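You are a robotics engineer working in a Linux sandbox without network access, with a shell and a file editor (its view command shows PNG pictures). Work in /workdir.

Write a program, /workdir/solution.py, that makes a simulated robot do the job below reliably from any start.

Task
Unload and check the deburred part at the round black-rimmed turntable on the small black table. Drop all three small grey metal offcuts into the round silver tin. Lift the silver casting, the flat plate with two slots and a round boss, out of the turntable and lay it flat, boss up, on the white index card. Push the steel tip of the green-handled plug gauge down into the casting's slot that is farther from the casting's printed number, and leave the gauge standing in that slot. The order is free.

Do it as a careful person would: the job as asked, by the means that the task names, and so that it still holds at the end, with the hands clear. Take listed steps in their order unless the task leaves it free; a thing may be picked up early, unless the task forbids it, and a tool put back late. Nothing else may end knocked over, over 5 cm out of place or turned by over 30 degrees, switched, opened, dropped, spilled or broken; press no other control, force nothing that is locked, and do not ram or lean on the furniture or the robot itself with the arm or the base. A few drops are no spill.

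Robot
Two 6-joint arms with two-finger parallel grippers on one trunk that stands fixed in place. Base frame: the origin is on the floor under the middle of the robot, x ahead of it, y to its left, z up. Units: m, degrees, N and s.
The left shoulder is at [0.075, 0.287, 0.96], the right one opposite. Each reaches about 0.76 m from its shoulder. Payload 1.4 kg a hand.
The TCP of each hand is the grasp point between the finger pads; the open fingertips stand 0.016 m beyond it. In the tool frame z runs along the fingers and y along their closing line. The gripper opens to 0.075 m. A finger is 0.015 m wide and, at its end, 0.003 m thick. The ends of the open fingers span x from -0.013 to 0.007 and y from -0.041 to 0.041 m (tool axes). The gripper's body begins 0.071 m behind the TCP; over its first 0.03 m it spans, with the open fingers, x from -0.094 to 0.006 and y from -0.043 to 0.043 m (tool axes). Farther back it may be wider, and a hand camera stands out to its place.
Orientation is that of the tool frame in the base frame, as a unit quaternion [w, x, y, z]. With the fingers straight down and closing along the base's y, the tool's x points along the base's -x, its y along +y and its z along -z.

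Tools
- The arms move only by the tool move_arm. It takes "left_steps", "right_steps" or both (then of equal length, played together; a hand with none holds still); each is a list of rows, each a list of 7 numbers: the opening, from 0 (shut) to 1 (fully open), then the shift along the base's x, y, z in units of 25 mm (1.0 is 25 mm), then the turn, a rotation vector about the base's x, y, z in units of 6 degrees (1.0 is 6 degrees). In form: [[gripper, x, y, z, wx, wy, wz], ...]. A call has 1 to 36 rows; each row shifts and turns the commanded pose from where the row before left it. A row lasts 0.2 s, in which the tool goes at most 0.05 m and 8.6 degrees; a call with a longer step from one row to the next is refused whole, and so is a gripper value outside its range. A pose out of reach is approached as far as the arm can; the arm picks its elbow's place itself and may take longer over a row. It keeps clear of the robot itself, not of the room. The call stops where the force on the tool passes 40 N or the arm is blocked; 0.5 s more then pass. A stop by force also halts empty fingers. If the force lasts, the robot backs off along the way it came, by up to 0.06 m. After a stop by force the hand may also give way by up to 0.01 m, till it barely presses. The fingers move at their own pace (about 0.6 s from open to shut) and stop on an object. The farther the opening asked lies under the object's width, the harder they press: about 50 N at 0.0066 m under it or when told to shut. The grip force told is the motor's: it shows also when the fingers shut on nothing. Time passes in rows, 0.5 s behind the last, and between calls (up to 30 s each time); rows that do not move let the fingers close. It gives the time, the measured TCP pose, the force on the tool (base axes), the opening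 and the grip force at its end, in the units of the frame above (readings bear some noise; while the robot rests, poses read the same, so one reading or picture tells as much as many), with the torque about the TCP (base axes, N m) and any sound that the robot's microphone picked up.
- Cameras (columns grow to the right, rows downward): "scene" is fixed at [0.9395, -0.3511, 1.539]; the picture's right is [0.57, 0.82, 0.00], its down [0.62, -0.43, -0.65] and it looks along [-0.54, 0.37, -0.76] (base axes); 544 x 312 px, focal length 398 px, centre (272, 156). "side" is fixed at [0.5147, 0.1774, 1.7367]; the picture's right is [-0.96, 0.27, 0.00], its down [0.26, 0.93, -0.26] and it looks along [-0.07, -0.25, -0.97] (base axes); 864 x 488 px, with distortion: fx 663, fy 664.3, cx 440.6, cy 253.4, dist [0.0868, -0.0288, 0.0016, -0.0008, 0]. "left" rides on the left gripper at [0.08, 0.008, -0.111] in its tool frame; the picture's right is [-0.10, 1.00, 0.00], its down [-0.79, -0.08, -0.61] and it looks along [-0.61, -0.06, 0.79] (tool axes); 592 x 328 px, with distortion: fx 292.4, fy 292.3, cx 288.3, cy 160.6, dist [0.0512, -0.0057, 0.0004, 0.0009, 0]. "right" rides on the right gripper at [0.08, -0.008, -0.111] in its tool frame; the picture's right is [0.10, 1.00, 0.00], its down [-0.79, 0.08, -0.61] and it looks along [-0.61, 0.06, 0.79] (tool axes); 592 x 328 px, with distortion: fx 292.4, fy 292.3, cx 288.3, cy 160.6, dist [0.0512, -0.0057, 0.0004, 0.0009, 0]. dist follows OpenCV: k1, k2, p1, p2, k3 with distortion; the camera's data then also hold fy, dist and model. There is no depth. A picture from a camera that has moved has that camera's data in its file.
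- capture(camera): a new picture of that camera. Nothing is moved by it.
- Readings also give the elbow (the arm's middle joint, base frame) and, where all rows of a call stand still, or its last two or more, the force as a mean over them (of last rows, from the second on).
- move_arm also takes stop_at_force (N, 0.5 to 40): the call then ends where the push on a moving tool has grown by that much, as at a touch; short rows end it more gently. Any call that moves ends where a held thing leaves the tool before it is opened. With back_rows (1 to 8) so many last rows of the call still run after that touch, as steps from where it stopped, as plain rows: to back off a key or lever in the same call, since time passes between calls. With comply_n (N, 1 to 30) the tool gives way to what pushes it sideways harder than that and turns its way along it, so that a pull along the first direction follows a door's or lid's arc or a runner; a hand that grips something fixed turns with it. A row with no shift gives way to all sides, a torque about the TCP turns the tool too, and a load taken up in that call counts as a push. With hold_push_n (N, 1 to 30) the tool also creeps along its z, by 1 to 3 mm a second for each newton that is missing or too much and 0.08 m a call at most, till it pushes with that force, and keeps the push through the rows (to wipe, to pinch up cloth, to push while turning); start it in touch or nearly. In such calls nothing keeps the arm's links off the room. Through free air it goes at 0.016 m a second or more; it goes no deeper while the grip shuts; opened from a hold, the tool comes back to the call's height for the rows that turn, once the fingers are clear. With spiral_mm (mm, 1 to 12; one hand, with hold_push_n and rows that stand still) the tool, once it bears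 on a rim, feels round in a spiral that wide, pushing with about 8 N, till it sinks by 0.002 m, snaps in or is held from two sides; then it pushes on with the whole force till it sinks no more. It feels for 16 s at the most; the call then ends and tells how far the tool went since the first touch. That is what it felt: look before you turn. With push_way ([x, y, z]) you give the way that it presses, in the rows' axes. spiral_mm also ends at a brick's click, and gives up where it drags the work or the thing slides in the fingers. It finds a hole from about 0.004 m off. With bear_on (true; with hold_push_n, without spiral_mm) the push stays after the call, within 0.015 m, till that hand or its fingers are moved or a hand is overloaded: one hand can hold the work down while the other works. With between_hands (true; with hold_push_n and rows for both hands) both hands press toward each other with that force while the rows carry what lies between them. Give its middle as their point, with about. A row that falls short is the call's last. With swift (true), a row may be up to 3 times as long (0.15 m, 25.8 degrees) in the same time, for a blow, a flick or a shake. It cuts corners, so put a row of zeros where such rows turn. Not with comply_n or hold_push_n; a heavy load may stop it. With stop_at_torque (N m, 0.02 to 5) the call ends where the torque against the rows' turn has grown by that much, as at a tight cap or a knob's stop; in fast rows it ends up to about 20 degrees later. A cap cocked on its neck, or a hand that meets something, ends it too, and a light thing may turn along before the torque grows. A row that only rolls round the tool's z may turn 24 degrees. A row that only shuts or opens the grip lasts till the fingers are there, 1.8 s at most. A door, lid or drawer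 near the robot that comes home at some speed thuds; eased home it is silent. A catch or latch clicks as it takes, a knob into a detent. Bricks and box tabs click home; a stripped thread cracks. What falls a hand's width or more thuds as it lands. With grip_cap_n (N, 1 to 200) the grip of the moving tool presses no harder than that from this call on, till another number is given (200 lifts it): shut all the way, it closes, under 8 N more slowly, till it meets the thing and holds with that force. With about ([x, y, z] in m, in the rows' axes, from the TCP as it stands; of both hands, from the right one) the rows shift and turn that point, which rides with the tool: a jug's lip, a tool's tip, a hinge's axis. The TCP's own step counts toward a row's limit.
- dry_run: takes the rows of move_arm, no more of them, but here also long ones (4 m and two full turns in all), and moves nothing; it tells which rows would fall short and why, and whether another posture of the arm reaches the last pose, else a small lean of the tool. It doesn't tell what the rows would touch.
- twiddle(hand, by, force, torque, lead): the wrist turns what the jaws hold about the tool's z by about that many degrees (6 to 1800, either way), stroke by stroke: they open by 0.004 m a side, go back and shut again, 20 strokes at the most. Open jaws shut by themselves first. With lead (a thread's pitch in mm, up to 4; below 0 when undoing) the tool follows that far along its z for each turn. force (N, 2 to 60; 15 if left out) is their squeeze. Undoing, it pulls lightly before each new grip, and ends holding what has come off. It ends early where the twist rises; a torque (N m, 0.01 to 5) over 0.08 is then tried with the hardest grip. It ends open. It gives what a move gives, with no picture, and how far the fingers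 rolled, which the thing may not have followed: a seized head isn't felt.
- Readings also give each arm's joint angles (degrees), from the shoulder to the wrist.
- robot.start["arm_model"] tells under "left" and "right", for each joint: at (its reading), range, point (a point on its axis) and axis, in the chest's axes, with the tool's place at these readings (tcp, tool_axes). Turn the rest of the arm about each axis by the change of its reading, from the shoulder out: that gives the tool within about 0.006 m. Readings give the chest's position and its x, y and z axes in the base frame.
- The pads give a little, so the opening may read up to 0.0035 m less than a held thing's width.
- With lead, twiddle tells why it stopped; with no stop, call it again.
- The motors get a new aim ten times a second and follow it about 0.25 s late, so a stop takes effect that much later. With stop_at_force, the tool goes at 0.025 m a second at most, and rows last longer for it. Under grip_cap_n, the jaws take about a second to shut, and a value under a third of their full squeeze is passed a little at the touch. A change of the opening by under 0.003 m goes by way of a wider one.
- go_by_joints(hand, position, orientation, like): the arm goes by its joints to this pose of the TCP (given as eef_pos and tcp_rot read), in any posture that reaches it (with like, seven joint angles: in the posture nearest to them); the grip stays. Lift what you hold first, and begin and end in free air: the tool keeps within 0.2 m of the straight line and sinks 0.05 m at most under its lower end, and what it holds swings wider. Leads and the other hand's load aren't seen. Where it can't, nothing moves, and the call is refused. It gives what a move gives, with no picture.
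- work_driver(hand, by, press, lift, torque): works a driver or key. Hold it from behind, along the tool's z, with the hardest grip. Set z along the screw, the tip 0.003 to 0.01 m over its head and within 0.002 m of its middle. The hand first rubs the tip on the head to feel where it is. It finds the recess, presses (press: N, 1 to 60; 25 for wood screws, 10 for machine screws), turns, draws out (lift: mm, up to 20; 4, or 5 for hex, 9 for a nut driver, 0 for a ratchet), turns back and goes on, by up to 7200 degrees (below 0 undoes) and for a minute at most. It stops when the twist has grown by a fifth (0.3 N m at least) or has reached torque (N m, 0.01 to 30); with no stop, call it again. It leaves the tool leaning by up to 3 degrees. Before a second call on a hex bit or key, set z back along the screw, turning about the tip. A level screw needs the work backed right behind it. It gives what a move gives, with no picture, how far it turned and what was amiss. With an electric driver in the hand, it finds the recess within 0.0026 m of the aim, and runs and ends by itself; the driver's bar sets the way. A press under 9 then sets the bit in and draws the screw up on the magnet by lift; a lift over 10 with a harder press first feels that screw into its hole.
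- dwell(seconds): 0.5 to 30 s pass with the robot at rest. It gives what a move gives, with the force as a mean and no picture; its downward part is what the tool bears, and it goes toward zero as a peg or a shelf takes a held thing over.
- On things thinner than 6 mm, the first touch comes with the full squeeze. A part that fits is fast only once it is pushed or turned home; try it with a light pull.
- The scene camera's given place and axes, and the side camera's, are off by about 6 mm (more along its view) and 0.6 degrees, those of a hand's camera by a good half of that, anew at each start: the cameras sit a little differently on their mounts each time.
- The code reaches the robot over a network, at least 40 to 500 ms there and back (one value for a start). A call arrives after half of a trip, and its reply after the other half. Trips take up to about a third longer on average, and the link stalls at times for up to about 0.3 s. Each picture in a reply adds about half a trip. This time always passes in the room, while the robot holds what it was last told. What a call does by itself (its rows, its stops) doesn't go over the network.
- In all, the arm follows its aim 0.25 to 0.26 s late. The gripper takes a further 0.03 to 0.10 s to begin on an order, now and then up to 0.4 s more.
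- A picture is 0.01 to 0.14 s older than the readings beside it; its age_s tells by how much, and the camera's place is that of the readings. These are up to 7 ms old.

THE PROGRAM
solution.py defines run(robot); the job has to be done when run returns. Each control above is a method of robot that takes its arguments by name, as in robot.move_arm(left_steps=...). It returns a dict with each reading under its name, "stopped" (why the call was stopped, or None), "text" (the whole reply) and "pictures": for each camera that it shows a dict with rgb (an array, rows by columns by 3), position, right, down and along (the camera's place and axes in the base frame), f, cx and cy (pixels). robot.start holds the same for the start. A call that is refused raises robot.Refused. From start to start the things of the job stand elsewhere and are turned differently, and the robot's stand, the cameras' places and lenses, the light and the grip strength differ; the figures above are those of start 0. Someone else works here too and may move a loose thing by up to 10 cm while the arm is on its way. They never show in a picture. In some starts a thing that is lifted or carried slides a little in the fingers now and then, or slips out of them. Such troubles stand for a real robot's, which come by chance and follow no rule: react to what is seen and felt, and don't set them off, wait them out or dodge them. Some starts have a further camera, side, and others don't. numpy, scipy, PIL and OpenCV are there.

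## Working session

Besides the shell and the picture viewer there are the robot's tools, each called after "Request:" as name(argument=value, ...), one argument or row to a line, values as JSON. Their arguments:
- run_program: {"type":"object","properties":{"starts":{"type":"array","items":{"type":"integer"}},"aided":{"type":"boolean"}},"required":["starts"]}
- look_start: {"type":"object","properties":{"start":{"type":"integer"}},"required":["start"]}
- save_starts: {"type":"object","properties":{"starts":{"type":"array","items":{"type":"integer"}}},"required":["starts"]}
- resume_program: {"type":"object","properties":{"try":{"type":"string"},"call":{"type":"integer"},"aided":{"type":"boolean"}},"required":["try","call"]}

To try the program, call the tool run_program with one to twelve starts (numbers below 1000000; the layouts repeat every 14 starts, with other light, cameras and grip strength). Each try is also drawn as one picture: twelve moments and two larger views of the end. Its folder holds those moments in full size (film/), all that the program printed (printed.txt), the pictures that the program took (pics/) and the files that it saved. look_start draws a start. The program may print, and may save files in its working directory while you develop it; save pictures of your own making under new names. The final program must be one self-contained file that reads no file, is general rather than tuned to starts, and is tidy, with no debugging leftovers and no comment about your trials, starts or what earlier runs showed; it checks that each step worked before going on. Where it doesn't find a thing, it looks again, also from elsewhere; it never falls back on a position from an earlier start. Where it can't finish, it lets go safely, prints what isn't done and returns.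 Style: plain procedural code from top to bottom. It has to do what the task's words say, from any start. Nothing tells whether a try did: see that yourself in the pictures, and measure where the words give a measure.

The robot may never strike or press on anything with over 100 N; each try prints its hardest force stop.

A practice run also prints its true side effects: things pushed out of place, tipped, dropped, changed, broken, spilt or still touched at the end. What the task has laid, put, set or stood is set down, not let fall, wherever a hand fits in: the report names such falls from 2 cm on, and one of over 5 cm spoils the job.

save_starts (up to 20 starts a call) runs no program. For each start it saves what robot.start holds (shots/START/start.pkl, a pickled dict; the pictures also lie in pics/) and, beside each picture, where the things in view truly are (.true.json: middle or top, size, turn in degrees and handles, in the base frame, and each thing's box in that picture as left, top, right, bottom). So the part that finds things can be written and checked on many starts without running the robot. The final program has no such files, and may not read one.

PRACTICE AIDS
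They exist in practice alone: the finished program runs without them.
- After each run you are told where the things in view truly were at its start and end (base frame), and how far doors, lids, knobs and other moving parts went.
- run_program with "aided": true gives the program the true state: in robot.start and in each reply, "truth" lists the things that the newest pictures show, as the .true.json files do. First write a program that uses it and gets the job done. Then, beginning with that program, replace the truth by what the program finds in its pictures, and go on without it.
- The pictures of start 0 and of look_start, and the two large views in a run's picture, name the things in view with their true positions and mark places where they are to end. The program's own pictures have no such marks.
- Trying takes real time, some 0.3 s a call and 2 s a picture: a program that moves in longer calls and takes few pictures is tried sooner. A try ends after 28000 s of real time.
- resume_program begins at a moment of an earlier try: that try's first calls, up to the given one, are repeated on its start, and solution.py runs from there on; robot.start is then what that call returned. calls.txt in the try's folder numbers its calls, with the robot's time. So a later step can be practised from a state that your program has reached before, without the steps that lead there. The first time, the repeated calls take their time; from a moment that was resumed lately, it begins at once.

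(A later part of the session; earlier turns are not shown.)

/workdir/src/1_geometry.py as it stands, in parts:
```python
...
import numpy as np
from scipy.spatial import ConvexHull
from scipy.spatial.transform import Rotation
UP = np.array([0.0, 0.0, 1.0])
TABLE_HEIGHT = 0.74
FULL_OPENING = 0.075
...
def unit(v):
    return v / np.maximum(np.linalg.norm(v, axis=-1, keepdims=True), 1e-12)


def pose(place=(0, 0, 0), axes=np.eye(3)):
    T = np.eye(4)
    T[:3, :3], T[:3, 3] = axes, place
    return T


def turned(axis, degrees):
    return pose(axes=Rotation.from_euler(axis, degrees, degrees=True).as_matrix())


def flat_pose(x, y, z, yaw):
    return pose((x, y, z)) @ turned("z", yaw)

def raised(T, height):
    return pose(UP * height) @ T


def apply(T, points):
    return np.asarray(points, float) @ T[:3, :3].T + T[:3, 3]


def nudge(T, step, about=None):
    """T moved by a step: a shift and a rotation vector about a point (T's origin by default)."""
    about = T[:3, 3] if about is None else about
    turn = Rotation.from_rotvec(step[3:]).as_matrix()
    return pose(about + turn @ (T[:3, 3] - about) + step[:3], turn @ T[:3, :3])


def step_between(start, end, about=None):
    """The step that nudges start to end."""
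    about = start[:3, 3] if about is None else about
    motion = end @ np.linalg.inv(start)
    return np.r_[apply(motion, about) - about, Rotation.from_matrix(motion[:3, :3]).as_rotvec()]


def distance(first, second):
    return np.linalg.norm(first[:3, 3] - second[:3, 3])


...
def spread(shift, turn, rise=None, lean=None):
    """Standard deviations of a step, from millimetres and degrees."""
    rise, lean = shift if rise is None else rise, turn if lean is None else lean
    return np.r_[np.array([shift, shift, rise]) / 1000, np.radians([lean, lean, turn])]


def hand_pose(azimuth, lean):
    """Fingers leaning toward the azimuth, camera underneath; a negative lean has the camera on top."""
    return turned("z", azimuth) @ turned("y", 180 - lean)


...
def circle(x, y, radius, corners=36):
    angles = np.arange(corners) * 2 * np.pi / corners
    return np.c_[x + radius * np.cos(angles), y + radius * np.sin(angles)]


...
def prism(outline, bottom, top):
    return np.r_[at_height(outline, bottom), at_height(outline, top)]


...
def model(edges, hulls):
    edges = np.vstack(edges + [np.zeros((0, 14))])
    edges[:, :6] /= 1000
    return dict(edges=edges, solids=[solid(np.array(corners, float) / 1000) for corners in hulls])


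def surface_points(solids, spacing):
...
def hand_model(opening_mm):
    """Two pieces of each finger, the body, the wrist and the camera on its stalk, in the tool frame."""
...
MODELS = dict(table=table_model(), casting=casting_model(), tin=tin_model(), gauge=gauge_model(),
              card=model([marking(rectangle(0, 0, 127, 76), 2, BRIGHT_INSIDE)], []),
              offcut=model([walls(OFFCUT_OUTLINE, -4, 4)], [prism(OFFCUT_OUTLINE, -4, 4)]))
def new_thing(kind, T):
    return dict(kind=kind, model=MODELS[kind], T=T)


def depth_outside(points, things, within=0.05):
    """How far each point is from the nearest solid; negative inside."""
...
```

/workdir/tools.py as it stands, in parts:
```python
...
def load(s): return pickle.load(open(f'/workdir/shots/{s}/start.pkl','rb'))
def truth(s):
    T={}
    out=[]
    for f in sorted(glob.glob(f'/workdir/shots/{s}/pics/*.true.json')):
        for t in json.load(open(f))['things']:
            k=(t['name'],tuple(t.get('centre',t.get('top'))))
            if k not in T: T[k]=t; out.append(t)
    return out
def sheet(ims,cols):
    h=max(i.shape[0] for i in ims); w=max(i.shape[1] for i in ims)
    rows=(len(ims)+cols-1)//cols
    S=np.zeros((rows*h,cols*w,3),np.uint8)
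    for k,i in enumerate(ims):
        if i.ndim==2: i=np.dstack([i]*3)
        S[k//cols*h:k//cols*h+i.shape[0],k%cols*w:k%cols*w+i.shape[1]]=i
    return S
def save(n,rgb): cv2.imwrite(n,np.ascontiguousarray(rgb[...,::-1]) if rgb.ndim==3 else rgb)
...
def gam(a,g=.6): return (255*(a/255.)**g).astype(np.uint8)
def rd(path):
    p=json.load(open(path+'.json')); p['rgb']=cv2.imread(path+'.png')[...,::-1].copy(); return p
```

View /workdir/start0/pics/000_side.png

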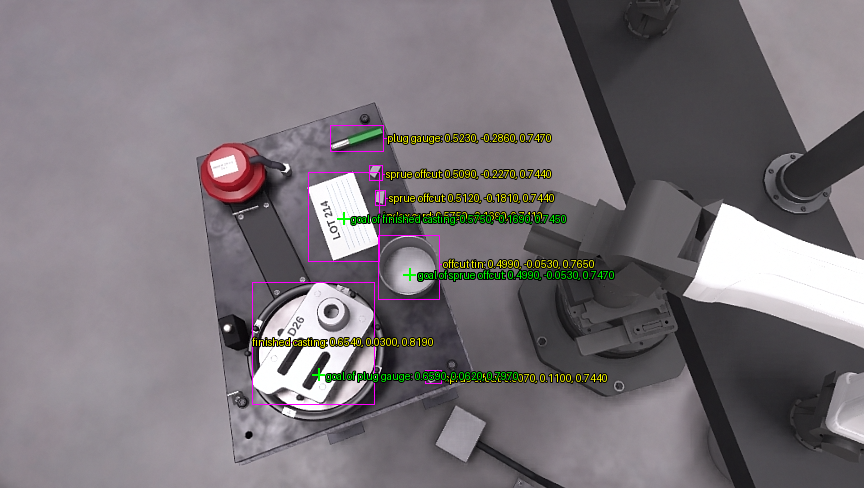

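View /workdir/start0/pics/000_scene.png

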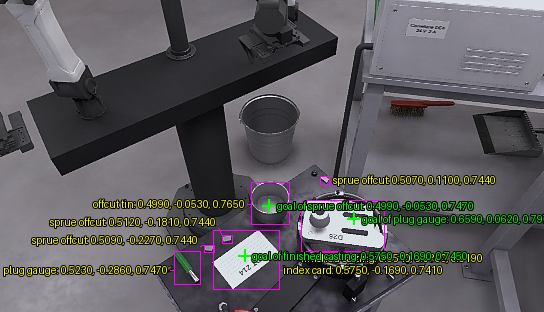

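```bash
cd /workdir && cat data.py && cat calib.py && cat solution.py | tail -30 && cat runs/004_start1/printed.txt | cut -c1-220 && ls runs/004_start1 runs/004_start1/pics | head -70 && python3 -c "
from tools import *
for t in truth(0): print(t)
d=load(0); print(d.keys()); print(d['arm_model']['right']); print(d['text'])
"
```

```text
from models import *
from tools import load,truth,sheet,save,up,gam,rd
import pickle,json,glob
def tcp(r,h):
    w,x,y,z=r[h+'_tcp_rot']; return pose(r[h+'_eef_pos'],Rot.from_quat([x,y,z,w]).as_matrix())
def finger_mask(v,tool,width):
    m=np.zeros(v['valid'].shape,np.uint8); h=width*500
    for s in (1,-1):
        P=[(x,s*(h+y),z) for x,y,z in [(-4,-1,17),(4,-1,17),(-4,4,17),(4,4,17),(9,-1,-5),(-14,-1,-5),(7,8,-5),(8,-1,-68),(8,30,-62),(-50,-1,-60),(-50,30,-60),(6,22,-45)]]
        uv=project(v,apply(tool,np.array(P)*1e-3),v['T0']); cv2.fillConvexPoly(m,cv2.convexHull(uv.round().astype(np.int32)),1)
    m[262:]=1
    v['valid']&=cv2.dilate(m,np.ones((5,5),np.uint8))==0
def true_things(tr,S):
    out=[]
    for t in tr:
        n=t['name']; c=t.get('centre')
        if n=='finished casting':
            out.append(dict(name='table',T=flat(c[0]+.0015,c[1]+.0005,.74,0)))
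            T=flat(*c,t['yaw'])@pose((0,0,-.023)); out.append(dict(name='casting',T=T))
        if n=='index card': out.append(dict(name='card',T=flat(c[0],c[1],.74,t['yaw'])))
        if n=='offcut tin': out.append(dict(name='tin',T=flat(c[0],c[1],.74,0)))
        if n=='sprue offcut': out.append(dict(name='offcut',T=flat(c[0],c[1],.74,t['yaw'])))
        if n=='plug gauge': out.append(dict(name='gauge',T=flat(*c,t['yaw'])@pose(R=Rot.from_euler('x',90,degrees=True).as_matrix())))
    for t in out: t['shape']=S[t['name']]; t['T0']=t['T']
    return out
def log_views(path):
    L=pickle.load(open(path+'/log.pkl','rb')); V=[]; last=None
    for l in L:
        if 'cam' not in l: last=l['r']; continue
        c=l['cam']; v=make_view(l['r']['pictures'][c]); v['tag']=l['tag']; v['cam']=c; v['r']=last
        if c in('left','right'):
            v['tool']=tcp(last,c); v['pivot']=v['tool'][:3,3]; finger_mask(v,v['tool'],last[c+'_gripper_width']); v['sd']=[.01]*3+[.06]*3
        else: v['pivot']=v['T'][:3,3].copy(); v['sd']=[.006]*3+[.01]*3
        V.append(v)
    return V
def register(v,things):
    best=None; T00=v['T']
    v['T']=nudge(v['T0'],np.r_[0,0,-.008,np.radians(3)*np.cross(UP,unit(v['pivot']*[1,1,0]-[.06,.3 if v['cam']=='left' else -.3,0]))],v['pivot'])
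    for T in seek(v,things,[.005]*3+[.025]*3):
        v['T']=T; fit([v],things,[3,2,1.5]); s=score(v,things)
        if best is None or s[0]>best[0][0]: best=(s,v['T'])
    v['T']=best[1]; return best[0]
from data import *
import sys,os
np.set_printoptions(precision=1,suppress=True,linewidth=200)
P=dict(P0); P.update(mx=62,my=-288,gx=22,gy=-109,ga=-77,gh=10,gl0=20,gl1=150,lx=-16,ly=-293,tr=92,tz=52,kx=0,ky=0,kz=0,ka=0,kb=0,kc=0)
if os.path.exists('P.json'): P.update(json.load(open('P.json')))
def cast_T(T0,P): return T0@nudge(np.eye(4),np.r_[P['kx']*1e-3,P['ky']*1e-3,P['kz']*1e-3,np.radians([P['ka'],P['kb'],P['kc']])])
def setup():
    S=build(P); G=[]
    th=true_things(truth(0),S); G.append((th,[v for v in log_views('runs/003_start0') if v['cam'] in('left','right')]))
    for s in range(14):
        d=load(s); V=[]
        for c in ('side',):
            v=make_view(d['pictures'][c]); v['pivot']=v['T'][:3,3].copy(); v['sd']=[.006]*3+[.01]*3; v['tag']=f'{s}{c}'; v['cam']=c; V.append(v)
        G.append((true_things(truth(s),S),V))
    for th,V in G:
        for t in th:
            if t['name']=='casting': t['T']=cast_T(t['T0'],P)
        for v in V:
            if v['cam']=='side':
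                best=None
                for T in seek(v,th,v['sd'],2):
                    v['T']=T; fit([v],th,[4,3,2,1.5]); s=score(v,th)
                    if best is None or s[0]>best[0]: best=(s[0],v['T'])
                v['T']=best[1]
            else: register(v,th)
    return G
if __name__=='__main__':
  G=setup(); keys=list(P)
  for sg in eval(sys.argv[1]):
    S=build(P); D={k:build({**P,k:P[k]+.01},False) for k in keys if k[0]!='k'}
    dE={n:np.stack([(D[k][n]['edges'][:,:6]-S[n]['edges'][:,:6])/.01 if k in D else 0*S[n]['edges'][:,:6] for k in keys],-1) for n in S}
    H=np.eye(len(keys))/4**2; b=np.zeros(len(keys)); tot=0
    for th,V in G:
        for t in th:
            t['shape']=S[t['name']]
            if t['name']=='casting': t['T']=cast_T(t['T0'],P)
        for v in V:
            Js=[];Jc=[];rs=[];ws=[]
            for t in th:
                s=samples(v,t,th,4)
                if not len(s['X']): continue
                r,w=match(v,s,sg*(1 if v['cam']!='side' else .6)); g=slope(v,s); d=dE[t['name']][s['j']]; f=s['fr'][:,None,None]
                J=np.einsum('ni,nik->nk',g@t['T'][:3,:3],d[:,:3]*(1-f)+d[:,3:]*f)
                if t['name']=='casting':
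                    R=t['T0'][:3,:3]; i=keys.index('kx'); J[:,i:i+3]=g@R*1e-3; J[:,i+3:i+6]=np.radians(np.cross(s['X']-t['T'][:3,3],g)@R)
                    J[:,i:i+2]=0; J[:,i+5]=0
                Js.append(J); Jc.append(-np.c_[g,np.cross(s['X']-v['pivot'],g)]); rs.append(r); ws.append(w)
            J,C,r,w=np.vstack(Js),np.vstack(Jc),np.concatenate(rs),np.concatenate(ws); tot+=w.sum(); w=w/(1+(sg/2)**2)
            W=1/np.array(v['sd'])**2; Hc=C.T@(C*w[:,None])+np.diag(W); bc=C.T@(w*r)-W*gap(v['T'],v['T0'],v['pivot']); X=J.T@(C*w[:,None])
            H+=J.T@(J*w[:,None])-X@np.linalg.solve(Hc,X.T); b+=J.T@(w*r)-X@np.linalg.solve(Hc,bc); v['_']=(Hc,bc,X)
    for k in ('nri','ob','gl0','gl1'): H[keys.index(k),keys.index(k)]+=1e9
    d=.7*np.linalg.solve(H,b)
    for k,x in zip(keys,d): P[k]=round(P[k]+float(x),3)
    P['nri']=P['nr1']-2
    for k in ('sr0','cr2','cr3'): P[k]=float(np.clip(P[k],.5,14 if k!='sr0' else 6.5))
    for th,V in G:
        for v in V: Hc,bc,X=v['_']; v['T']=nudge(v['T'],np.linalg.solve(Hc,.7*bc-X.T@d),v['pivot'])
    print(sg,round(tot),end='; ')
  json.dump(P,open('P.json','w')); print({k:round(x,1) for k,x in P.items()})
  th,V=G[0]; S=build(P)
  for t in th: t['shape']=S[t['name']]
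  for v in V:
    g=gap(v['T'],v['T0'],v['pivot']); print(v['tag'],v['cam'],np.round(score(v,th)),g[:3]*1e3,np.degrees(g[3:]),'tool',np.degrees(g[3:])@v['tool'][:3,:3])
  save('v/a.png',sheet([overlay(v,th,1.5)[:400] for v in V if v['tag'] in sys.argv[2].split(',')],2))
    if not ok(h,np.array(p),R): print('unreachable',tag,p,ik(h,np.array(p),R)); return
    go(h,p,R,g=g,tag=tag,still=1); return cap(h,tag)
def run(robot):
    init(robot)
    for g in (1,.6,.25,0):
        see('right',[0.28,-0.42,0.95],0,0,g=g,tag='own%g'%g)
    go('right',[0.35,-0.13,0.88],frame(0,0),g=0)
    see('left',[0.36,0.02,0.90],-90,52,g=1,tag='other0')
    go('right',[0.35,-0.13,0.88],frame(90,0),g=0.6); cap('left','other90')
    go('right',[0.35,-0.13,0.88],frame(0,0),g=1); cap('left','other1')
    go('left',[0.3,0.2,0.95],frame(0,10))
    see('right',[0.44,-0.12,0.9],10,0,g=1,tag='a')
    see('right',[0.53,-0.17,0.81],-80,15,tag='b')
    see('right',[0.53,-0.19,0.81],10,15,tag='b2')
    see('right',[0.53,-0.19,0.81],110,15,tag='b3')
    go('right',[0.50,-0.19,0.86],frame(20,0))
    see('right',[0.50,-0.19,0.82],-75,-35,tag='c')
    see('right',[0.50,-0.19,0.86],20,10,tag='c2')
    p=np.array([0.61,-0.07,0.83]); R=frame(20,45)
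    see('right',p,20,45,tag='d')
    for k in range(3):
        r=robot.dwell(seconds=1.5); print('dwell',np.round((pose(r,'right')[0]-p)*1e3,1))
    for ax in range(3):
        for d in (2,2,2,2,-2,-2,-2,-2,-2,-2,2,2):
            p=p.copy(); p[ax]+=d*1e-3; go('right',p,R,tag='s%d'%ax)
    go('right',[0.35,-0.3,0.92],frame(0,10))
    see('left',[0.50,0.15,0.89],-15,15,tag='g')
    see('left',[0.63,0.12,0.88],-20,45,tag='h')
    see('left',[0.55,0.0,0.88],-35,35,tag='i')
    dump()
own1 right t 1.5 cmd [ 0.28 -0.42  0.95] err mm [ 0.3 -1.2 -0.4] rot [-0.2  0.2 -0.1] F [2.6, -1.9, 1.1] w 0.0751 None []
own0.6 right t 3.6 cmd [ 0.28 -0.42  0.95] err mm [ 0.3 -0.7 -0.6] rot [ 0.   0.1 -0.1] F [0.6, -0.7, 0.2] w 0.0448 None []
own0.25 right t 6.0 cmd [ 0.28 -0.42  0.95] err mm [ 0.1 -0.8 -0.9] rot [ 0.   0.2 -0.1] F [-0.2, -0.5, 0.7] w 0.0187 None []
own0 right t 8.2 cmd [ 0.28 -0.42  0.95] err mm [ 0.1 -0.8 -0.9] rot [ 0.   0.2 -0.1] F [-0.4, -1.2, 0.5] w 0.0 None []
 right t 12.0 cmd [ 0.35 -0.13  0.88] err mm [-0.3 -0.5  0.4] rot [0.5 0.3 0.1] F [-3.4, -3.0, -1.3] w 0.0 None []
other0 left t 16.5 cmd [0.36 0.02 0.9 ] err mm [0.1 0.7 3.8] rot [-0.  -0.3  0.4] F [-0.7, -0.4, 2.4] w 0.0752 None []
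 right t 21.1 cmd [ 0.35 -0.13  0.88] err mm [-0.1 -0.4 -3.1] rot [-0.2  0.3 -0.8] F [4.7, 1.6, -0.3] w 0.0452 None []
 right t 25.8 cmd [ 0.35 -0.13  0.88] err mm [-1.9  1.1 -3.1] rot [-0.2  0.6  0.7] F [-3.3, -0.8, -1.5] w 0.0753 None []
 left t 30.9 cmd [0.3  0.2  0.95] err mm [-1.6 -0.1 -0.4] rot [-0.3  0.  -0.8] F [1.3, 0.0, -0.2] w 0.0752 None []
a right t 32.9 cmd [ 0.44 -0.12  0.9 ] err mm [-1.3  2.   4.5] rot [ 0.3 -0.4 -0.2] F [-6.7, -2.4, -0.9] w 0.0753 None []
b right t 37.8 cmd [ 0.53 -0.17  0.81] err mm [-0.4  4.4  3.5] rot [ 0.6 -0.1  0.7] F [-6.6, -2.2, 0.2] w 0.0753 None []
b2 right t 42.6 cmd [ 0.53 -0.19  0.81] err mm [-3.2  2.3 -7. ] rot [-0.2  1.  -0.1] F [-0.3, 0.6, -0.3] w 0.0753 None []
b3 right t 47.8 cmd [ 0.53 -0.19  0.81] err mm [0.3 2.3 4.4] rot [-0.1 -0.5 -0.1] F [-6.1, -1.6, -0.9] w 0.0753 None []
 right t 52.6 cmd [ 0.5  -0.19  0.86] err mm [0.8 3.  4.7] rot [ 0.4 -0.8  0.3] F [-10.9, -3.2, -0.9] w 0.0753 None []
c right t 54.6 cmd [ 0.5  -0.19  0.82] err mm [ 6.4  3.5 31.5] rot [-15.3 -29.6  70.6] F [1.8, 1.0, 0.6] w 0.0753 None []
c2 right t 60.0 cmd [ 0.5  -0.19  0.86] err mm [-2.5  0.7 24.9] rot [-24.6 -30.   65.3] F [3.3, 1.6, -0.7] w 0.0753 None []
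d right t 63.1 cmd [ 0.61 -0.07  0.83] err mm [-4.9 -1.3 32.1] rot [-53.8 -41.3  34.3] F [-2.6, -2.6, 2.0] w 0.0753 None []
dwell [-4.8 -1.1 32.2]
dwell [-4.8 -0.9 32.2]
dwell [-4.7 -0.8 32.2]
s0 right t 72.3 cmd [ 0.612 -0.07   0.83 ] err mm [-4.8  0.5 32. ] rot [-53.7 -41.5  34.2] F [-4.5, -3.6, 2.6] w 0.0753 None []
s0 right t 73.5 cmd [ 0.614 -0.07   0.83 ] err mm [-3.7  1.2 34.3] rot [-53.7 -41.8  33.9] F [-4.4, -2.4, 2.0] w 0.0753 None []
s0 right t 74.7 cmd [ 0.616 -0.07   0.83 ] err mm [-3.9  1.2 33.5] rot [-53.7 -41.9  33.8] F [-3.4, -1.7, 2.0] w 0.0753 None []
s0 right t 76.0 cmd [ 0.618 -0.07   0.83 ] err mm [-4.   0.8 34. ] rot [-53.7 -41.9  33.8] F [-6.6, -2.7, 2.6] w 0.0753 None []
s0 right t 77.2 cmd [ 0.616 -0.07   0.83 ] err mm [-2.5  2.1 34.2] rot [-53.7 -41.9  33.8] F [-2.2, -1.1, 0.9] w 0.0753 None []
s0 right t 78.4 cmd [ 0.614 -0.07   0.83 ] err mm [-1.3  2.  33.4] rot [-53.8 -41.8  33.8] F [1.9, 0.4, -0.1] w 0.0753 None []
s0 right t 79.5 cmd [ 0.612 -0.07   0.83 ] err mm [-1.7  1.7 30.5] rot [-53.8 -41.4  34.3] F [1.1, 1.2, -0.6] w 0.0753 None []
s0 right t 80.6 cmd [ 0.61 -0.07  0.83] err mm [-1.6  1.1 27.9] rot [-53.8 -41.1  34.4] F [2.8, 1.9, -1.0] w 0.0753 None []
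s0 right t 81.8 cmd [ 0.608 -0.07   0.83 ] err mm [-1.7  0.  25.5] rot [-53.9 -40.9  34.6] F [2.9, 0.5, -1.1] w 0.0753 None []
s0 right t 82.9 cmd [ 0.606 -0.07   0.83 ] err mm [-2.3 -0.3 23.3] rot [-53.9 -40.7  34.7] F [6.5, 3.2, -2.9] w 0.0753 None []
s0 right t 84.1 cmd [ 0.608 -0.07   0.83 ] err mm [-4.6 -0.8 22.4] rot [-54.  -40.6  34.8] F [0.6, 0.5, -0.4] w 0.0753 None []
s0 right t 85.3 cmd [ 0.61 -0.07  0.83] err mm [-5.8 -0.4 23.3] rot [-53.9 -40.8  34.7] F [-2.3, -1.7, -0.8] w 0.0753 None []
s1 right t 86.5 cmd [ 0.61  -0.068  0.83 ] err mm [-4.1 -0.7 26.2] rot [-53.9 -41.1  34.5] F [-2.2, -1.6, -0.8] w 0.0753 None []
s1 right t 87.8 cmd [ 0.61  -0.066  0.83 ] err mm [-2.6  0.  29.9] rot [-53.8 -41.6  34.2] F [-2.6, -3.3, 0.5] w 0.0753 None []
s1 right t 89.0 cmd [ 0.61  -0.064  0.83 ] err mm [-2.5 -0.6 30.5] rot [-53.8 -41.6  34.2] F [-1.1, -0.7, -0.2] w 0.0753 None []
s1 right t 90.1 cmd [ 0.61  -0.062  0.83 ] err mm [-2.2  0.  32.2] rot [-53.9 -41.9  34.2] F [-2.2, -2.0, 1.3] w 0.0753 None []
s1 right t 91.3 cmd [ 0.61  -0.064  0.83 ] err mm [-1.6  0.8 32.5] rot [-53.9 -41.8  34.1] F [2.3, 1.7, -0.6] w 0.0753 None []
s1 right t 92.4 cmd [ 0.61  -0.066  0.83 ] err mm [-1.6  2.3 31.8] rot [-54.  -41.7  34.2] F [1.3, 0.6, -0.1] w 0.0753 None []
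s1 right t 93.5 cmd [ 0.61  -0.068  0.83 ] err mm [-2.9  2.2 29.2] rot [-54.  -41.4  34.3] F [0.6, 1.3, 0.0] w 0.0753 None []
s1 right t 94.7 cmd [ 0.61 -0.07  0.83] err mm [-3.9  1.9 26.7] rot [-54.  -41.1  34.4] F [1.6, 1.9, -0.8] w 0.0753 None []
s1 right t 96.0 cmd [ 0.61  -0.072  0.83 ] err mm [-3.7  2.3 26.2] rot [-54.  -41.   34.4] F [2.9, 2.0, -0.2] w 0.0753 None []
s1 right t 97.1 cmd [ 0.61  -0.074  0.83 ] err mm [-3.7  2.3 25.2] rot [-54.  -40.8  34.5] F [3.8, 4.1, -3.1] w 0.0753 None []
s1 right t 98.2 cmd [ 0.61  -0.072  0.83 ] err mm [-4.   0.6 24.8] rot [-54.  -40.8  34.5] F [0.3, 0.5, -0.7] w 0.0753 None []
s1 right t 99.3 cmd [ 0.61 -0.07  0.83] err mm [-4.7  0.  24.9] rot [-54.  -40.9  34.6] F [-0.2, 0.4, -1.3] w 0.0753 None []
s2 right t 100.5 cmd [ 0.61  -0.07   0.832] err mm [-4.6 -0.1 23.2] rot [-54.  -40.9  34.6] F [1.0, -0.4, -1.1] w 0.0753 None []
s2 right t 101.6 cmd [ 0.61  -0.07   0.834] err mm [-4.5 -0.2 21.4] rot [-54.  -40.9  34.6] F [0.8, 0.6, -3.1] w 0.0753 None []
s2 right t 102.8 cmd [ 0.61  -0.07   0.836] err mm [-4.4 -0.2 20.6] rot [-54.  -40.9  34.6] F [1.5, 1.1, -3.2] w 0.0753 None []
s2 right t 103.9 cmd [ 0.61  -0.07   0.838] err mm [-4.7  0.4 20.5] rot [-54.  -40.9  34.6] F [1.3, 0.9, -3.1] w 0.0753 None []
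s2 right t 105.2 cmd [ 0.61  -0.07   0.836] err mm [-4.5  0.  22.4] rot [-54.  -40.9  34.6] F [1.2, 1.3, -2.4] w 0.0753 None []
s2 right t 106.4 cmd [ 0.61  -0.07   0.834] err mm [-4.6  0.4 24.2] rot [-54.  -40.9  34.6] F [-1.6, -0.7, -0.2] w 0.0753 None []
s2 right t 107.6 cmd [ 0.61  -0.07   0.832] err mm [-4.5  0.2 26.2] rot [-54.  -40.9  34.6] F [-0.8, -0.8, -0.3] w 0.0753 None []
s2 right t 108.9 cmd [ 0.61 -0.07  0.83] err mm [-4.3  0.  28.3] rot [-54.  -40.9  34.6] F [-2.4, -2.3, 2.0] w 0.0753 None []
s2 right t 110.0 cmd [ 0.61  -0.07   0.828] err mm [-3.6  0.1 31.5] rot [-53.8 -41.2  34.4] F [-2.2, -2.0, 1.4] w 0.0753 None []
s2 right t 111.2 cmd [ 0.61  -0.07   0.826] err mm [-3.9  0.5 31.5] rot [-53.9 -41.1  34.5] F [-2.0, -1.5, 1.9] w 0.0753 None []
s2 right t 112.4 cmd [ 0.61  -0.07   0.828] err mm [-3.8  0.4 29.8] rot [-53.9 -41.1  34.5] F [-2.0, -1.2, 0.9] w 0.0753 None []
s2 right t 113.5 cmd [ 0.61 -0.07  0.83] err mm [-3.7  0.4 28. ] rot [-53.9 -41.1  34.5] F [-1.8, -1.1, 0.0] w 0.0753 None []
 right t 116.9 cmd [ 0.35 -0.3   0.92] err mm [-1.6  2.8 29.1] rot [-33.9 -20.9  65.4] F [1.5, 0.2, -0.4] w 0.0753 None []
g left t 119.8 cmd [0.5  0.15 0.89] err mm [ 0.  -0.1  3.9] rot [-0.1 -0.4  0.2] F [-6.9, 1.9, -0.9] w 0.0752 None []
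h left t 122.9 cmd [0.63 0.12 0.88] err mm [-2.1 -1.   1.2] rot [-0.1  0.5  0.2] F [-11.7, 3.0, -0.1] w 0.0752 None []
i left t 125.6 cmd [0.55 0.   0.88] err mm [-0.7  1.1  4.8] rot [-0.3 -0.3  0.1] F [-6.2, 4.4, -0.7] w 0.0752 None []
runs/004_start1:
calls.txt
film
film.png
log.pkl
pics
printed.txt
solution.py

runs/004_start1/pics:
000_left.json
000_left.png
000_right.json
000_right.png
000_scene.json
000_scene.png
000_side.json
000_side.png
002_right.json
002_right.png
004_right.json
004_right.png
007_right.json
007_right.png
009_right.json
009_right.png
013_left.json
013_left.png
016_left.json
016_left.png
018_left.json
018_left.png
022_right.json
022_right.png
025_right.json
025_right.png
027_right.json
027_right.png
030_right.json
030_right.png
034_right.json
034_right.png
037_right.json
037_right.png
039_right.json
039_right.png
090_left.json
090_left.png
092_left.json
092_left.png
095_left.json
095_left.png
{'name': 'sprue offcut', 'centre': [0.509, -0.227, 0.744], 'size': [0.023, 0.014, 0.008], 'yaw': -135.0, 'tilt': 0, 'foot_top_z': [0.74, 0.748], 'box': [103, 205, 120, 217]}
{'name': 'offcut tin', 'centre': [0.499, -0.053, 0.765], 'size': [0.09, 0.088, 0.05], 'yaw': -135.0, 'tilt': 0, 'foot_top_z': [0.74, 0.79], 'box': [222, 177, 239, 234]}
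{'name': 'sprue offcut', 'centre': [0.512, -0.181, 0.744], 'size': [0.023, 0.014, 0.008], 'yaw': -115.0, 'tilt': 0, 'foot_top_z': [0.74, 0.748], 'box': [131, 204, 147, 214]}
{'name': 'sprue offcut', 'centre': [0.507, 0.11, 0.744], 'size': [0.023, 0.014, 0.008], 'yaw': 6.0, 'tilt': 0, 'foot_top_z': [0.74, 0.748], 'box': [306, 183, 317, 196]}
{'name': 'finished casting', 'centre': [0.654, 0.03, 0.819], 'size': [0.17, 0.1, 0.046], 'yaw': -135.0, 'tilt': 3, 'foot_top_z': [0.79, 0.847], 'box': [221, 242, 319, 313]}
{'name': 'index card', 'centre': [0.575, -0.169, 0.741], 'size': [0.127, 0.076, 0.002], 'yaw': -85.0, 'tilt': 0, 'foot_top_z': [0.74, 0.742], 'box': [115, 222, 131, 232]}
{'name': 'plug gauge', 'centre': [0.523, -0.286, 0.747], 'size': [0.016, 0.014, 0.085], 'yaw': -85.0, 'tilt': 90, 'foot_top_z': [0.74, 0.754], 'box': [55, 201, 97, 242]}
{'name': 'deburred slot', 'top': [0.659, 0.062, 0.797], 'size': [0.056, 0.014], 'yaw': -135.0}
dict_keys(['stopped', 'text', 'clock', 'left_eef_pos', 'left_tcp_rot', 'left_wrist_force', 'left_torque', 'left_gripper_width', 'left_gripper_force', 'left_joint angles', 'left_elbow', 'right_eef_pos', 'right_tcp_rot', 'right_wrist_force', 'right_torque', 'right_gripper_width', 'right_gripper_force', 'right_joint angles', 'right_elbow', 'chest position', 'chest axes', 'pictures', 'arm_model'])
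{'at': [-41.22, 3.77, 0.0, 97.94, 77.97, 90.57, -41.1], 'range': [[-148.0, 173.0], [-88.0, 118.0], [0.0, 0.0], [2.0, 175.0], [-88.0, 88.0], [2.0, 178.0], [-118.0, 118.0]], 'point': [[0.06, -0.3, -0.0409], [0.0751, -0.3132, 0.0], [0.0751, -0.3132, 0.0], [0.0881, -0.3246, 0.2634], [0.2777, -0.4907, 0.2725], [0.3077, -0.517, 0.1987], [0.2779, -0.4914, 0.1632]], 'axis': [[0.0, 0.0, 1.0], [0.659, 0.7521, 0.0], [0.0, 0.0, 0.0], [0.659, 0.7521, 0.0], [0.659, 0.7521, 0.0], [-0.7521, 0.659, -0.0057], [-0.0023, -0.0112, -0.9999]], 'slides': [False, False, False, False, False, False, False], 'tcp': [0.2336, -0.4928, 0.0323], 'tool_axes': [[-1.0, 0.0022, 0.0023], [0.0022, 0.9999, -0.0112], [-0.0023, -0.0112, -0.9999]]}
clock: 0.0
left_eef_pos: [0.2594, 0.0846, 0.9952]
left_tcp_rot: [0.001, 0.0, 1.0, -0.006]
left_wrist_force: [-0.7, -0.4, 0.6]
left_torque: [0.02, 0.01, -0.02]
left_gripper_width: 0.075
left_gripper_force: 0.0
left_joint angles: [41.3, 11.2, 0.0, 88.8, 79.5, 89.6, 41.3]
left_elbow: [0.112, 0.2523, 1.2191]
right_eef_pos: [0.2337, -0.4928, 0.9922]
right_tcp_rot: [-0.001, 0.001, 1.0, -0.005]
right_wrist_force: [-0.3, 0.4, 1.0]
right_torque: [-0.01, -0.01, -0.03]
right_gripper_width: 0.075
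right_gripper_force: 0.0
right_joint angles: [-41.2, 3.8, 0.0, 97.9, 78.0, 90.6, -41.1]
right_elbow: [0.0862, -0.3253, 1.2259]
chest position: [-0.0001, 0.0, 0.9601]
chest axes: [[1.0, 0.0002, 0.0], [-0.0002, 1.0, 0.0], [0.0, 0.0, 1.0]]
```

```bash
cd /workdir && cat > src/3_motion.py <<'EOF'
# ---------------------------------------------------------------- the arms' geometry
# Joint angles are in degrees: base, shoulder, elbow, wrist, swing and roll, all zero when stretched upward.

UPPER_ARM, FOREARM, WRIST = 0.264, 0.2522, 0.0739
WRIST_IN_TOOL = np.array([-0.044, 0.0, -0.1664])
JOINT_RANGE = np.array([[-100, -40, 10, -70, -83, -114], [100, 112, 150, 97.5, 83, 114]])
FRICTION = np.array([0.25, 0.7, 0.6, 0.3, 0.25, 0.35])


def joints_for(arm, T):
    x, z, wrist = T[:3, 0], T[:3, 2], apply(T, WRIST_IN_TOOL) - arm["base"]
    out = unit(wrist * [1, 1, 0])
    pitch = np.arctan2(z @ out, -z[2])
    level = -np.cos(pitch) * out - np.sin(pitch) * UP
    ahead, above = wrist @ out - 0.02 - WRIST * np.sin(pitch), wrist[2] + WRIST * np.cos(pitch)
    bend = (ahead ** 2 + above ** 2 - UPPER_ARM ** 2 - FOREARM ** 2) / (2 * UPPER_ARM * FOREARM)
    elbow = np.arccos(np.clip(bend, -1, 1))
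    shoulder = np.arctan2(ahead, above) - np.arctan2(FOREARM * np.sin(elbow), UPPER_ARM + FOREARM * np.cos(elbow))
    return np.degrees([np.arctan2(out[1], out[0]), shoulder, elbow, np.pi - pitch - shoulder - elbow,
                       np.arcsin(z[0] * out[1] - z[1] * out[0]), np.arctan2(-T[:3, 1] @ level, x @ level)])


def link_frames(arm, joints):
    """The frame at each joint, and last the tool's."""
    offsets, frames = (arm["base"], (0.02, 0, 0), UP * UPPER_ARM, UP * FOREARM, UP * WRIST, (0, 0, 0)), [np.eye(4)]
    for offset, axis, angle in zip(offsets, "zyyyxz", joints):
        frames.append(frames[-1] @ pose(offset) @ turned(axis, angle))
    return frames[1:] + [frames[-1] @ pose(-WRIST_IN_TOOL)]


def range_left(arm, T):
    """How many degrees the joint nearest to its limit has left at a pose as it would be read."""
    joints = joints_for(arm, T)
    return min((joints - JOINT_RANGE[0]).min(), (JOINT_RANGE[1] - joints).min())


def error_terms(arm, T):
    """How offsets, sag, load and a shifted frame each move the hand away from a pose as it is read."""
    frames, tcp = np.array(link_frames(arm, joints_for(arm, T))[:6]), T[:3, 3]
    axes, places = frames[range(6), :3, [2, 1, 1, 1, 0, 2]], frames[:, :3, 3]
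    twists = np.radians(np.c_[np.cross(axes, tcp - places), axes]).T
    own, load = (-np.cross(axes, point - places)[:, 2] for point in (apply(T, (-0.04, 0, -0.1)), tcp))
    frame = np.eye(6)
    frame[:3, 3:] = np.cross(np.eye(3), tcp - [0.55, 0, TABLE_HEIGHT]).T
    return np.c_[twists, twists * own, twists * load * arm["load"], frame, np.kron(np.eye(2), T[:3, :3])]


ERROR_USUAL = np.r_[0, 0, 0.3, 0.8, 0, 0, 0, 1.5, 2.5, 3, 3, 0, 0, 1, 2, 2, 2, 0, np.zeros(12)]
ERROR_SPREAD = np.r_[0.5, 0.5, 0.6, 0.8, 0.8, 0.8, 0, 1, 1.5, 3, 3, 3, 0, 1, 1.5, 3, 3, 3,
                     spread(5, 0.4, 4, 0.3), spread(1, 0.4)]
ERROR_LOCAL = spread(1.2, 0.3)


def nearness(T, poses):
    """One for equal poses, falling to zero as they part."""
    return np.exp(-(((poses - T)[..., :3, :] * [1, 1, 1, 10]) ** 2).sum((-1, -2)))


def hand_error(arm, T):
    """The step from a pose as it is read to where the hand truly is."""
    return error_terms(arm, T) @ arm["errors"] + nearness(T, arm["seen_at"]) @ arm["local_errors"]


def learn_error(arm, error, covariance):
    """Add a measured error at the present pose and refit the arm's errors as a Gaussian process."""
    arm["samples"].append((arm["read"], error_terms(arm, arm["read"]), error, covariance))
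    poses, terms, errors, covariances = (np.array(column) for column in zip(*arm["samples"]))
    terms = np.vstack(terms)
    local = np.kron([nearness(T, poses) for T in poses], np.diag(ERROR_LOCAL ** 2))
    gains = np.linalg.solve(terms * ERROR_SPREAD ** 2 @ terms.T + local + block_diag(*covariances),
                            errors.ravel() - terms @ ERROR_USUAL)
    arm.update(errors=ERROR_USUAL + ERROR_SPREAD ** 2 * (gains @ terms), seen_at=poses,
               local_errors=gains.reshape(-1, 6) * ERROR_LOCAL ** 2)


def true_pose(arm):
    return nudge(arm["read"], hand_error(arm, arm["read"]))


def as_read(arm, T):
    """What the arm reads when the hand truly is at T."""
    return nudge(T, -hand_error(arm, nudge(T, -hand_error(arm, T))))


def reaches(arm, *poses):
    return all(range_left(arm, T) > -8 and range_left(arm, as_read(arm, T)) > 1.5 for T in poses)


def hand_at(T, opening):
    return dict(kind="hand", model=hand_model(round(opening * 1000)), T=T)


def arm_body(arm):
    """The hand and the links as things, for clearance and for what they hide."""
    frames, T = link_frames(arm, joints_for(arm, arm["read"])), true_pose(arm)
    links = [dict(kind="link", model=LINKS[k], T=frames[k + 1]) for k in range(3)]
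    return [hand_at(T, arm["width"]), *links]


LINKS = [model([], [prism(circle(x, 0, radius, 8), -45, length * 1000 + 40)])
         for x, radius, length in ((0, 55, UPPER_ARM), (-25, 65, FOREARM), (0, 50, WRIST))]


# ---------------------------------------------------------------- moving

def take_readings(cell, reply):
    for side, arm in cell["arms"].items():
        w, x, y, z = reply[side + "_tcp_rot"]
        arm.update(read=pose(reply[side + "_eef_pos"], Rotation.from_quat([x, y, z, w]).as_matrix()),
                   width=reply[side + "_gripper_width"], force=np.array(reply[side + "_wrist_force"]))
        if arm["held"]:
            arm["held"]["T"] = true_pose(arm) @ arm["grip"]


def send(cell, arm, aims, **options):
    """Command a series of poses, one a row; tells whether the call ran to its end."""
    for first in range(0, len(aims), 36):
        rows = []
        for aim in aims[first:first + 36]:
            step = step_between(arm["command"], aim)
            rows.append([arm["opening"] / FULL_OPENING, *(step[:3] / 0.025), *(np.degrees(step[3:]) / 6)])
            arm["command"] = aim
        reply = cell["robot"].move_arm(**{arm["side"] + "_steps": np.array(rows).tolist()}, **options)
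        take_readings(cell, reply)
        if reply["stopped"] or "out of reach" in reply["text"]:
            arm["command"] = arm["read"]
            return False
    return True


def path_length(start, end):
    """The length of a step, with a degree counted as 5 mm."""
    step = step_between(start, end)
    return max(np.linalg.norm(step[:3]), np.degrees(np.linalg.norm(step[3:])) * 0.005)


def straight(start, end, spacing=0.015):
    step, count = step_between(start, end), int(path_length(start, end) / spacing) + 1
    return [nudge(start, step * k / count) for k in range(1, count + 1)]


def follow(cell, arm, path, pace, learn=True):
    """Run along poses as they are read, at most pace a row, leading each joint by its friction."""
    path = [arm["read"], *path]
    joints = np.array([joints_for(arm, T) for T in path])
    marks = np.cumsum([0] + [path_length(a, b) + 1e-9 for a, b in zip(path, path[1:])])
    stops = [marks[-1]]
    while stops[0] > 0:
        stops.insert(0, stops[0] - min(pace, 0.001 + 0.7 * (marks[-1] - stops[0]), 0.004 + 0.6 * stops[0]))
    before, way = joints[0], np.zeros(6)
    lead, aims = joints_for(arm, arm["command"]) - before, []
    for stop in stops[1:]:
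        wanted = np.array([np.interp(stop, marks, angles) for angles in joints.T])
        moving = np.abs(wanted - before) > 0.08 * FRICTION
        way, before = np.where(moving, np.sign(wanted - before), way), np.where(moving, wanted, before)
        lead = np.where(moving, arm["droop"] + way * arm["friction"], lead)
        aims += straight(aims[-1] if aims else arm["command"], link_frames(arm, before + lead)[-1], 0.04)
    done = send(cell, arm, aims)
    if done and learn:
        short = (before - joints_for(arm, arm["read"])) * np.abs(way)
        friction = np.clip(arm["friction"] + 0.4 * way * short, 0.3 * FRICTION, 2 * FRICTION)
        arm["droop"] = np.clip(arm["droop"] + short - way * (friction - arm["friction"]), -3, 3)
        arm["friction"] = friction
    return done


def settle(cell, arm, goal, within):
    """Close in on a true pose through free air until the readings agree."""
    aim = as_read(arm, goal)
    for _ in range(6):
        miss = step_between(arm["read"], aim)
        if np.linalg.norm(miss * [1, 1, 1, 0.05, 0.05, 0.05]) < within:
            return True
        if not follow(cell, arm, [aim], 0.005):
            break
    return False


def move_straight(cell, arm, goal, pace=0.008, within=None):
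    """Go straight to a true pose; without a tolerance the hand may meet something at the end."""
    done = follow(cell, arm, straight(arm["read"], as_read(arm, goal)), pace, learn=within is not None)
    return done and (within is None or settle(cell, arm, goal, within))


def set_opening(cell, arm, opening, rows=1):
    for arm["opening"] in np.linspace(arm["width"], opening, rows + 1)[1:].clip(0, FULL_OPENING):
        send(cell, arm, [arm["command"]])


def obstacles(cell, arm, without=()):
    """All that an arm has to keep clear of, but for what it holds."""
    other = cell["arms"]["left" if arm["side"] == "right" else "right"]
    things = [*cell["things"], *cell["room"], *arm_body(other)]
    return [thing for thing in things if not any(thing is skipped for skipped in (arm["held"], *without))]


def clearance(T, opening, things, load=None, grip=None):
    """The least gap between things and a hand at T with its load."""
    points = hand_model(round(opening * 1000))["points"]
    if load:
        points = np.r_[points, apply(grip, SURFACES[load["kind"]])]
    return depth_outside(apply(T, points), things).min()


SURFACES = {kind: surface_points(MODELS[kind]["solids"], 0.007) for kind in ("casting", "gauge", "offcut")}


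def routes(arm, start, end):
    """Ways between two poses as they are read: straight ones, then by the joints, ever higher."""
    line = straight(start, end)
    part = np.arange(1, len(line) + 1) / len(line)
    hump = np.clip(np.minimum(part, 1 - part) * 4, 0, 1) ** 0.6
    first, last = joints_for(arm, start), joints_for(arm, end)
    for height in (0, 0.015, 0.03, 0.05, 0.08, 0.12, 0.18):
        if np.abs(first - last).max() < 90:
            yield [raised(T, height * h) for T, h in zip(line, hump)]
        lift = np.array([0, -110 * height, 0, 0, 0, 0])
        yield [link_frames(arm, first + k * (last - first) + h * lift)[-1] for k, h in zip(part, hump)]


def travel(cell, arm, goal, margin=0.02, pace=0.03, within=0.003):
    """Take the hand to a true pose by a way that keeps clear of everything."""
    things, end = obstacles(cell, arm), as_read(arm, goal)

    def gap(T):
        return clearance(nudge(T, hand_error(arm, T)), arm["width"], things, arm["held"], arm["grip"])

    ends = [(T, gap(T)) for T in (arm["read"], end)]
    least_range = min(0, range_left(arm, arm["read"]))
    best, most = None, -0.004
    for path in routes(arm, arm["read"], end):
        if all(range_left(arm, T) >= least_range for T in path):
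            spare = min(gap(T) - min(margin, *(g - 0.002 + 0.2 * distance(T, E) for E, g in ends)) for T in path)
            if spare > most:
                best, most = path, spare
            if spare >= 0:
                break
    return best is not None and follow(cell, arm, best, pace) and settle(cell, arm, goal, within)


def best_option(options, penalty):
    """Of options given as (cost, ...), the one whose cost and penalty are least; None if all are barred."""
    best, least = None, np.inf
    for cost, *option in sorted(options, key=lambda option: option[0]):
        if cost >= least:
            break
        total = cost + penalty(*option)
        if total < least:
            best, least = option, total
    return best


def tightness(gap, least, enough):
    """A penalty for a narrow gap."""
    return np.inf if gap < least else 3 * (max(enough - gap, 0) / (enough - least)) ** 2


EOF
sed -i 's/^from scipy.spatial import ConvexHull/from scipy.linalg import block_diag\nfrom scipy.spatial import ConvexHull/' src/1_geometry.py
python3 - <<'EOF'
import re
s=open('/workdir/src/1_geometry.py').read()
s=s.replace('''def turned(axis, degrees):
    return pose(axes=Rotation.from_euler(axis, degrees, degrees=True).as_matrix())
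''','''def turned(axis, degrees):
    i, j = dict(x=(1, 2), y=(2, 0), z=(0, 1))[axis]
    T, cos, sin = np.eye(4), np.cos(np.radians(degrees)), np.sin(np.radians(degrees))
    T[i, i], T[i, j], T[j, i], T[j, j] = cos, -sin, sin, cos
    return T
''')
open('/workdir/src/1_geometry.py','w').write(s)
EOF
cat > t5.py <<'EOF'
exec(''.join(open('src/'+f).read() for f in ('1_geometry.py','2_vision.py','3_motion.py')))
from tools import *
import time
np.set_printoptions(precision=3,suppress=True,linewidth=200)
d=load(0)
arm=dict(base=np.array([.06,-.3,.96]),load=0,errors=ERROR_USUAL,seen_at=np.zeros((0,4,4)),local_errors=np.zeros((0,6)))
for az,l,p in((0,0,(.3,-.4,.95)),(100,-20,(.5,-.2,.8)),(20,50,(.62,0,.83))):
    T=pose(p)@hand_pose(az,l); q=joints_for(arm,T); print(q,step_between(T,link_frames(arm,q)[-1])); e=hand_error(arm,T); print(e[:3]*1e3,np.degrees(e[3:]))
t=time.time()
for k in range(200): as_read(arm,T)
print((time.time()-t)/200)
th=[new_thing(k,pose((.6,0,.74))) for k in('table','tin','casting')]
t=time.time()
for k in range(50): clearance(T,.03,th)
print((time.time()-t)/50,len(hand_model(30)['points']))
EOF
python3 t5.py
```

```text
[-19.398   6.725  90.538  82.737  -0.    -19.398] [-0.  0. -0. -0. -0. -0.]
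[-7.289  2.579 -4.505] [0.708 1.999 0.   ]
[ 24.95   55.995  55.584  73.785  19.296 -74.138] [-0.  0.  0.  0.  0.  0.]
[-8.489 -3.739 -7.553] [-0.889  2.09  -0.007]
[29.683 57.584 51.62  21.202  7.403  6.259] [ 0.  0.  0.  0. -0.  0.]
[ -9.624  -5.433 -19.996] [-1.533  2.711  0.012]
0.00210810661315918
0.004467153549194336 653
```

```bash
cd /workdir && python3 -c "
from tools import *
ims=[rd('runs/004_start1/pics/%s_right'%n)['rgb'] for n in ('025','027')]
save('v/a.png',sheet([gam(i,.7) for i in ims],2))
"; grep -n "out of reach" -r runs/004_start1/calls.txt | head -3; head -c 1500 runs/004_start1/calls.txt; python3 -c "
import pickle
L=pickle.load(open('/workdir/runs/004_start1/log.pkl','rb'))
for l in L:
    if l['tag']=='c' and 'hand' in l: print(l['r']['text'][:700])
"; cat runs/004_start1/pics/025_right.json
```

```text
1 1.5 s move_arm
2 1.9 s capture
3 3.6 s move_arm
4 4.0 s capture
5 6.0 s move_arm
6 6.4 s capture
7 8.2 s move_arm
8 8.7 s capture
9 12.0 s move_arm
10 16.5 s move_arm
11 16.9 s capture
12 21.1 s move_arm
13 21.6 s capture
14 25.8 s move_arm
15 26.2 s capture
16 30.9 s move_arm
17 32.9 s move_arm
18 33.3 s capture
19 37.8 s move_arm
20 38.3 s capture
21 42.6 s move_arm
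22 43.1 s capture
23 47.8 s move_arm
24 48.3 s capture
25 52.6 s move_arm
26 54.6 s move_arm
27 55.0 s capture
28 60.0 s move_arm
29 60.4 s capture
30 63.1 s move_arm
31 63.7 s capture
32 66.3 s dwell
33 68.7 s dwell
34 71.2 s dwell
35 72.3 s move_arm
36 73.5 s move_arm
37 74.7 s move_arm
38 76.0 s move_arm
39 77.2 s move_arm
40 78.4 s move_arm
41 79.5 s move_arm
42 80.6 s move_arm
43 81.8 s move_arm
44 82.9 s move_arm
45 84.1 s move_arm
46 85.3 s move_arm
47 86.5 s move_arm
48 87.8 s move_arm
49 89.0 s move_arm
50 90.1 s move_arm
51 91.3 s move_arm
52 92.4 s move_arm
53 93.5 s move_arm
54 94.7 s move_arm
55 96.0 s move_arm
56 97.1 s move_arm
57 98.2 s move_arm
58 99.3 s move_arm
59 100.5 s move_arm
60 101.6 s move_arm
61 102.8 s move_arm
62 103.9 s move_arm
63 105.2 s move_arm
64 106.4 s move_arm
65 107.6 s move_arm
66 108.9 s move_arm
67 110.0 s move_arm
68 111.2 s move_arm
69 112.4 s move_arm
70 113.5 s move_arm
71 116.9 s move_arm
72 119.8 s move_arm
73 120.2 s capture
74 122.9 s move_arm
75 123.3 s capture
76 125.6 s move_arm
77 126.1 s capture
clock: 54.6
left_eef_pos: [0.2992, 0.2005, 0.9499]
left_tcp_rot: [0.088, 0.006, 0.996, -0.003]
left_wrist_force: [-0.7, -0.8, 0.0]
left_torque: [-0.07, 0.0, -0.04]
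left_gripper_width: 0.0752
left_gripper_force: 0.0
left_joint angles: [21.3, -2.3, 0.0, 112.8, 60.0, 93.3, 20.4]
left_elbow: [0.0687, 0.2961, 1.2234]
right_eef_pos: [0.5064, -0.1865, 0.8515]
right_tcp_rot: [-0.037, 0.006, 0.998, 0.052]
right_wrist_force: [1.8, 1.0, 0.6]
right_torque: [0.01, -0.21, 0.05]
right_gripper_width: 0.0753
right_gripper_force: 0.0
right_joint angles: [10.8, 68.0, 0.0, 29.4, 85.7, 83.3, 11.3]
right_elbow: [0.3204, -0.2501, 1.0596]
right hand out of reach, approached as far as the arm can: row 5 (row 5: join
{"position": [0.5028, -0.0641, 0.9012], "right": [0.9609, 0.2764, -0.0189], "down": [0.1839, -0.5854, 0.7896], "along": [0.2072, -0.7622, -0.6133], "f": 292.4, "cx": 288.3, "cy": 160.6, "fy": 292.3, "dist": [0.0512, -0.0057, 0.0004, 0.0009, 0], "model": "radial", "age_s": 0.037}
```

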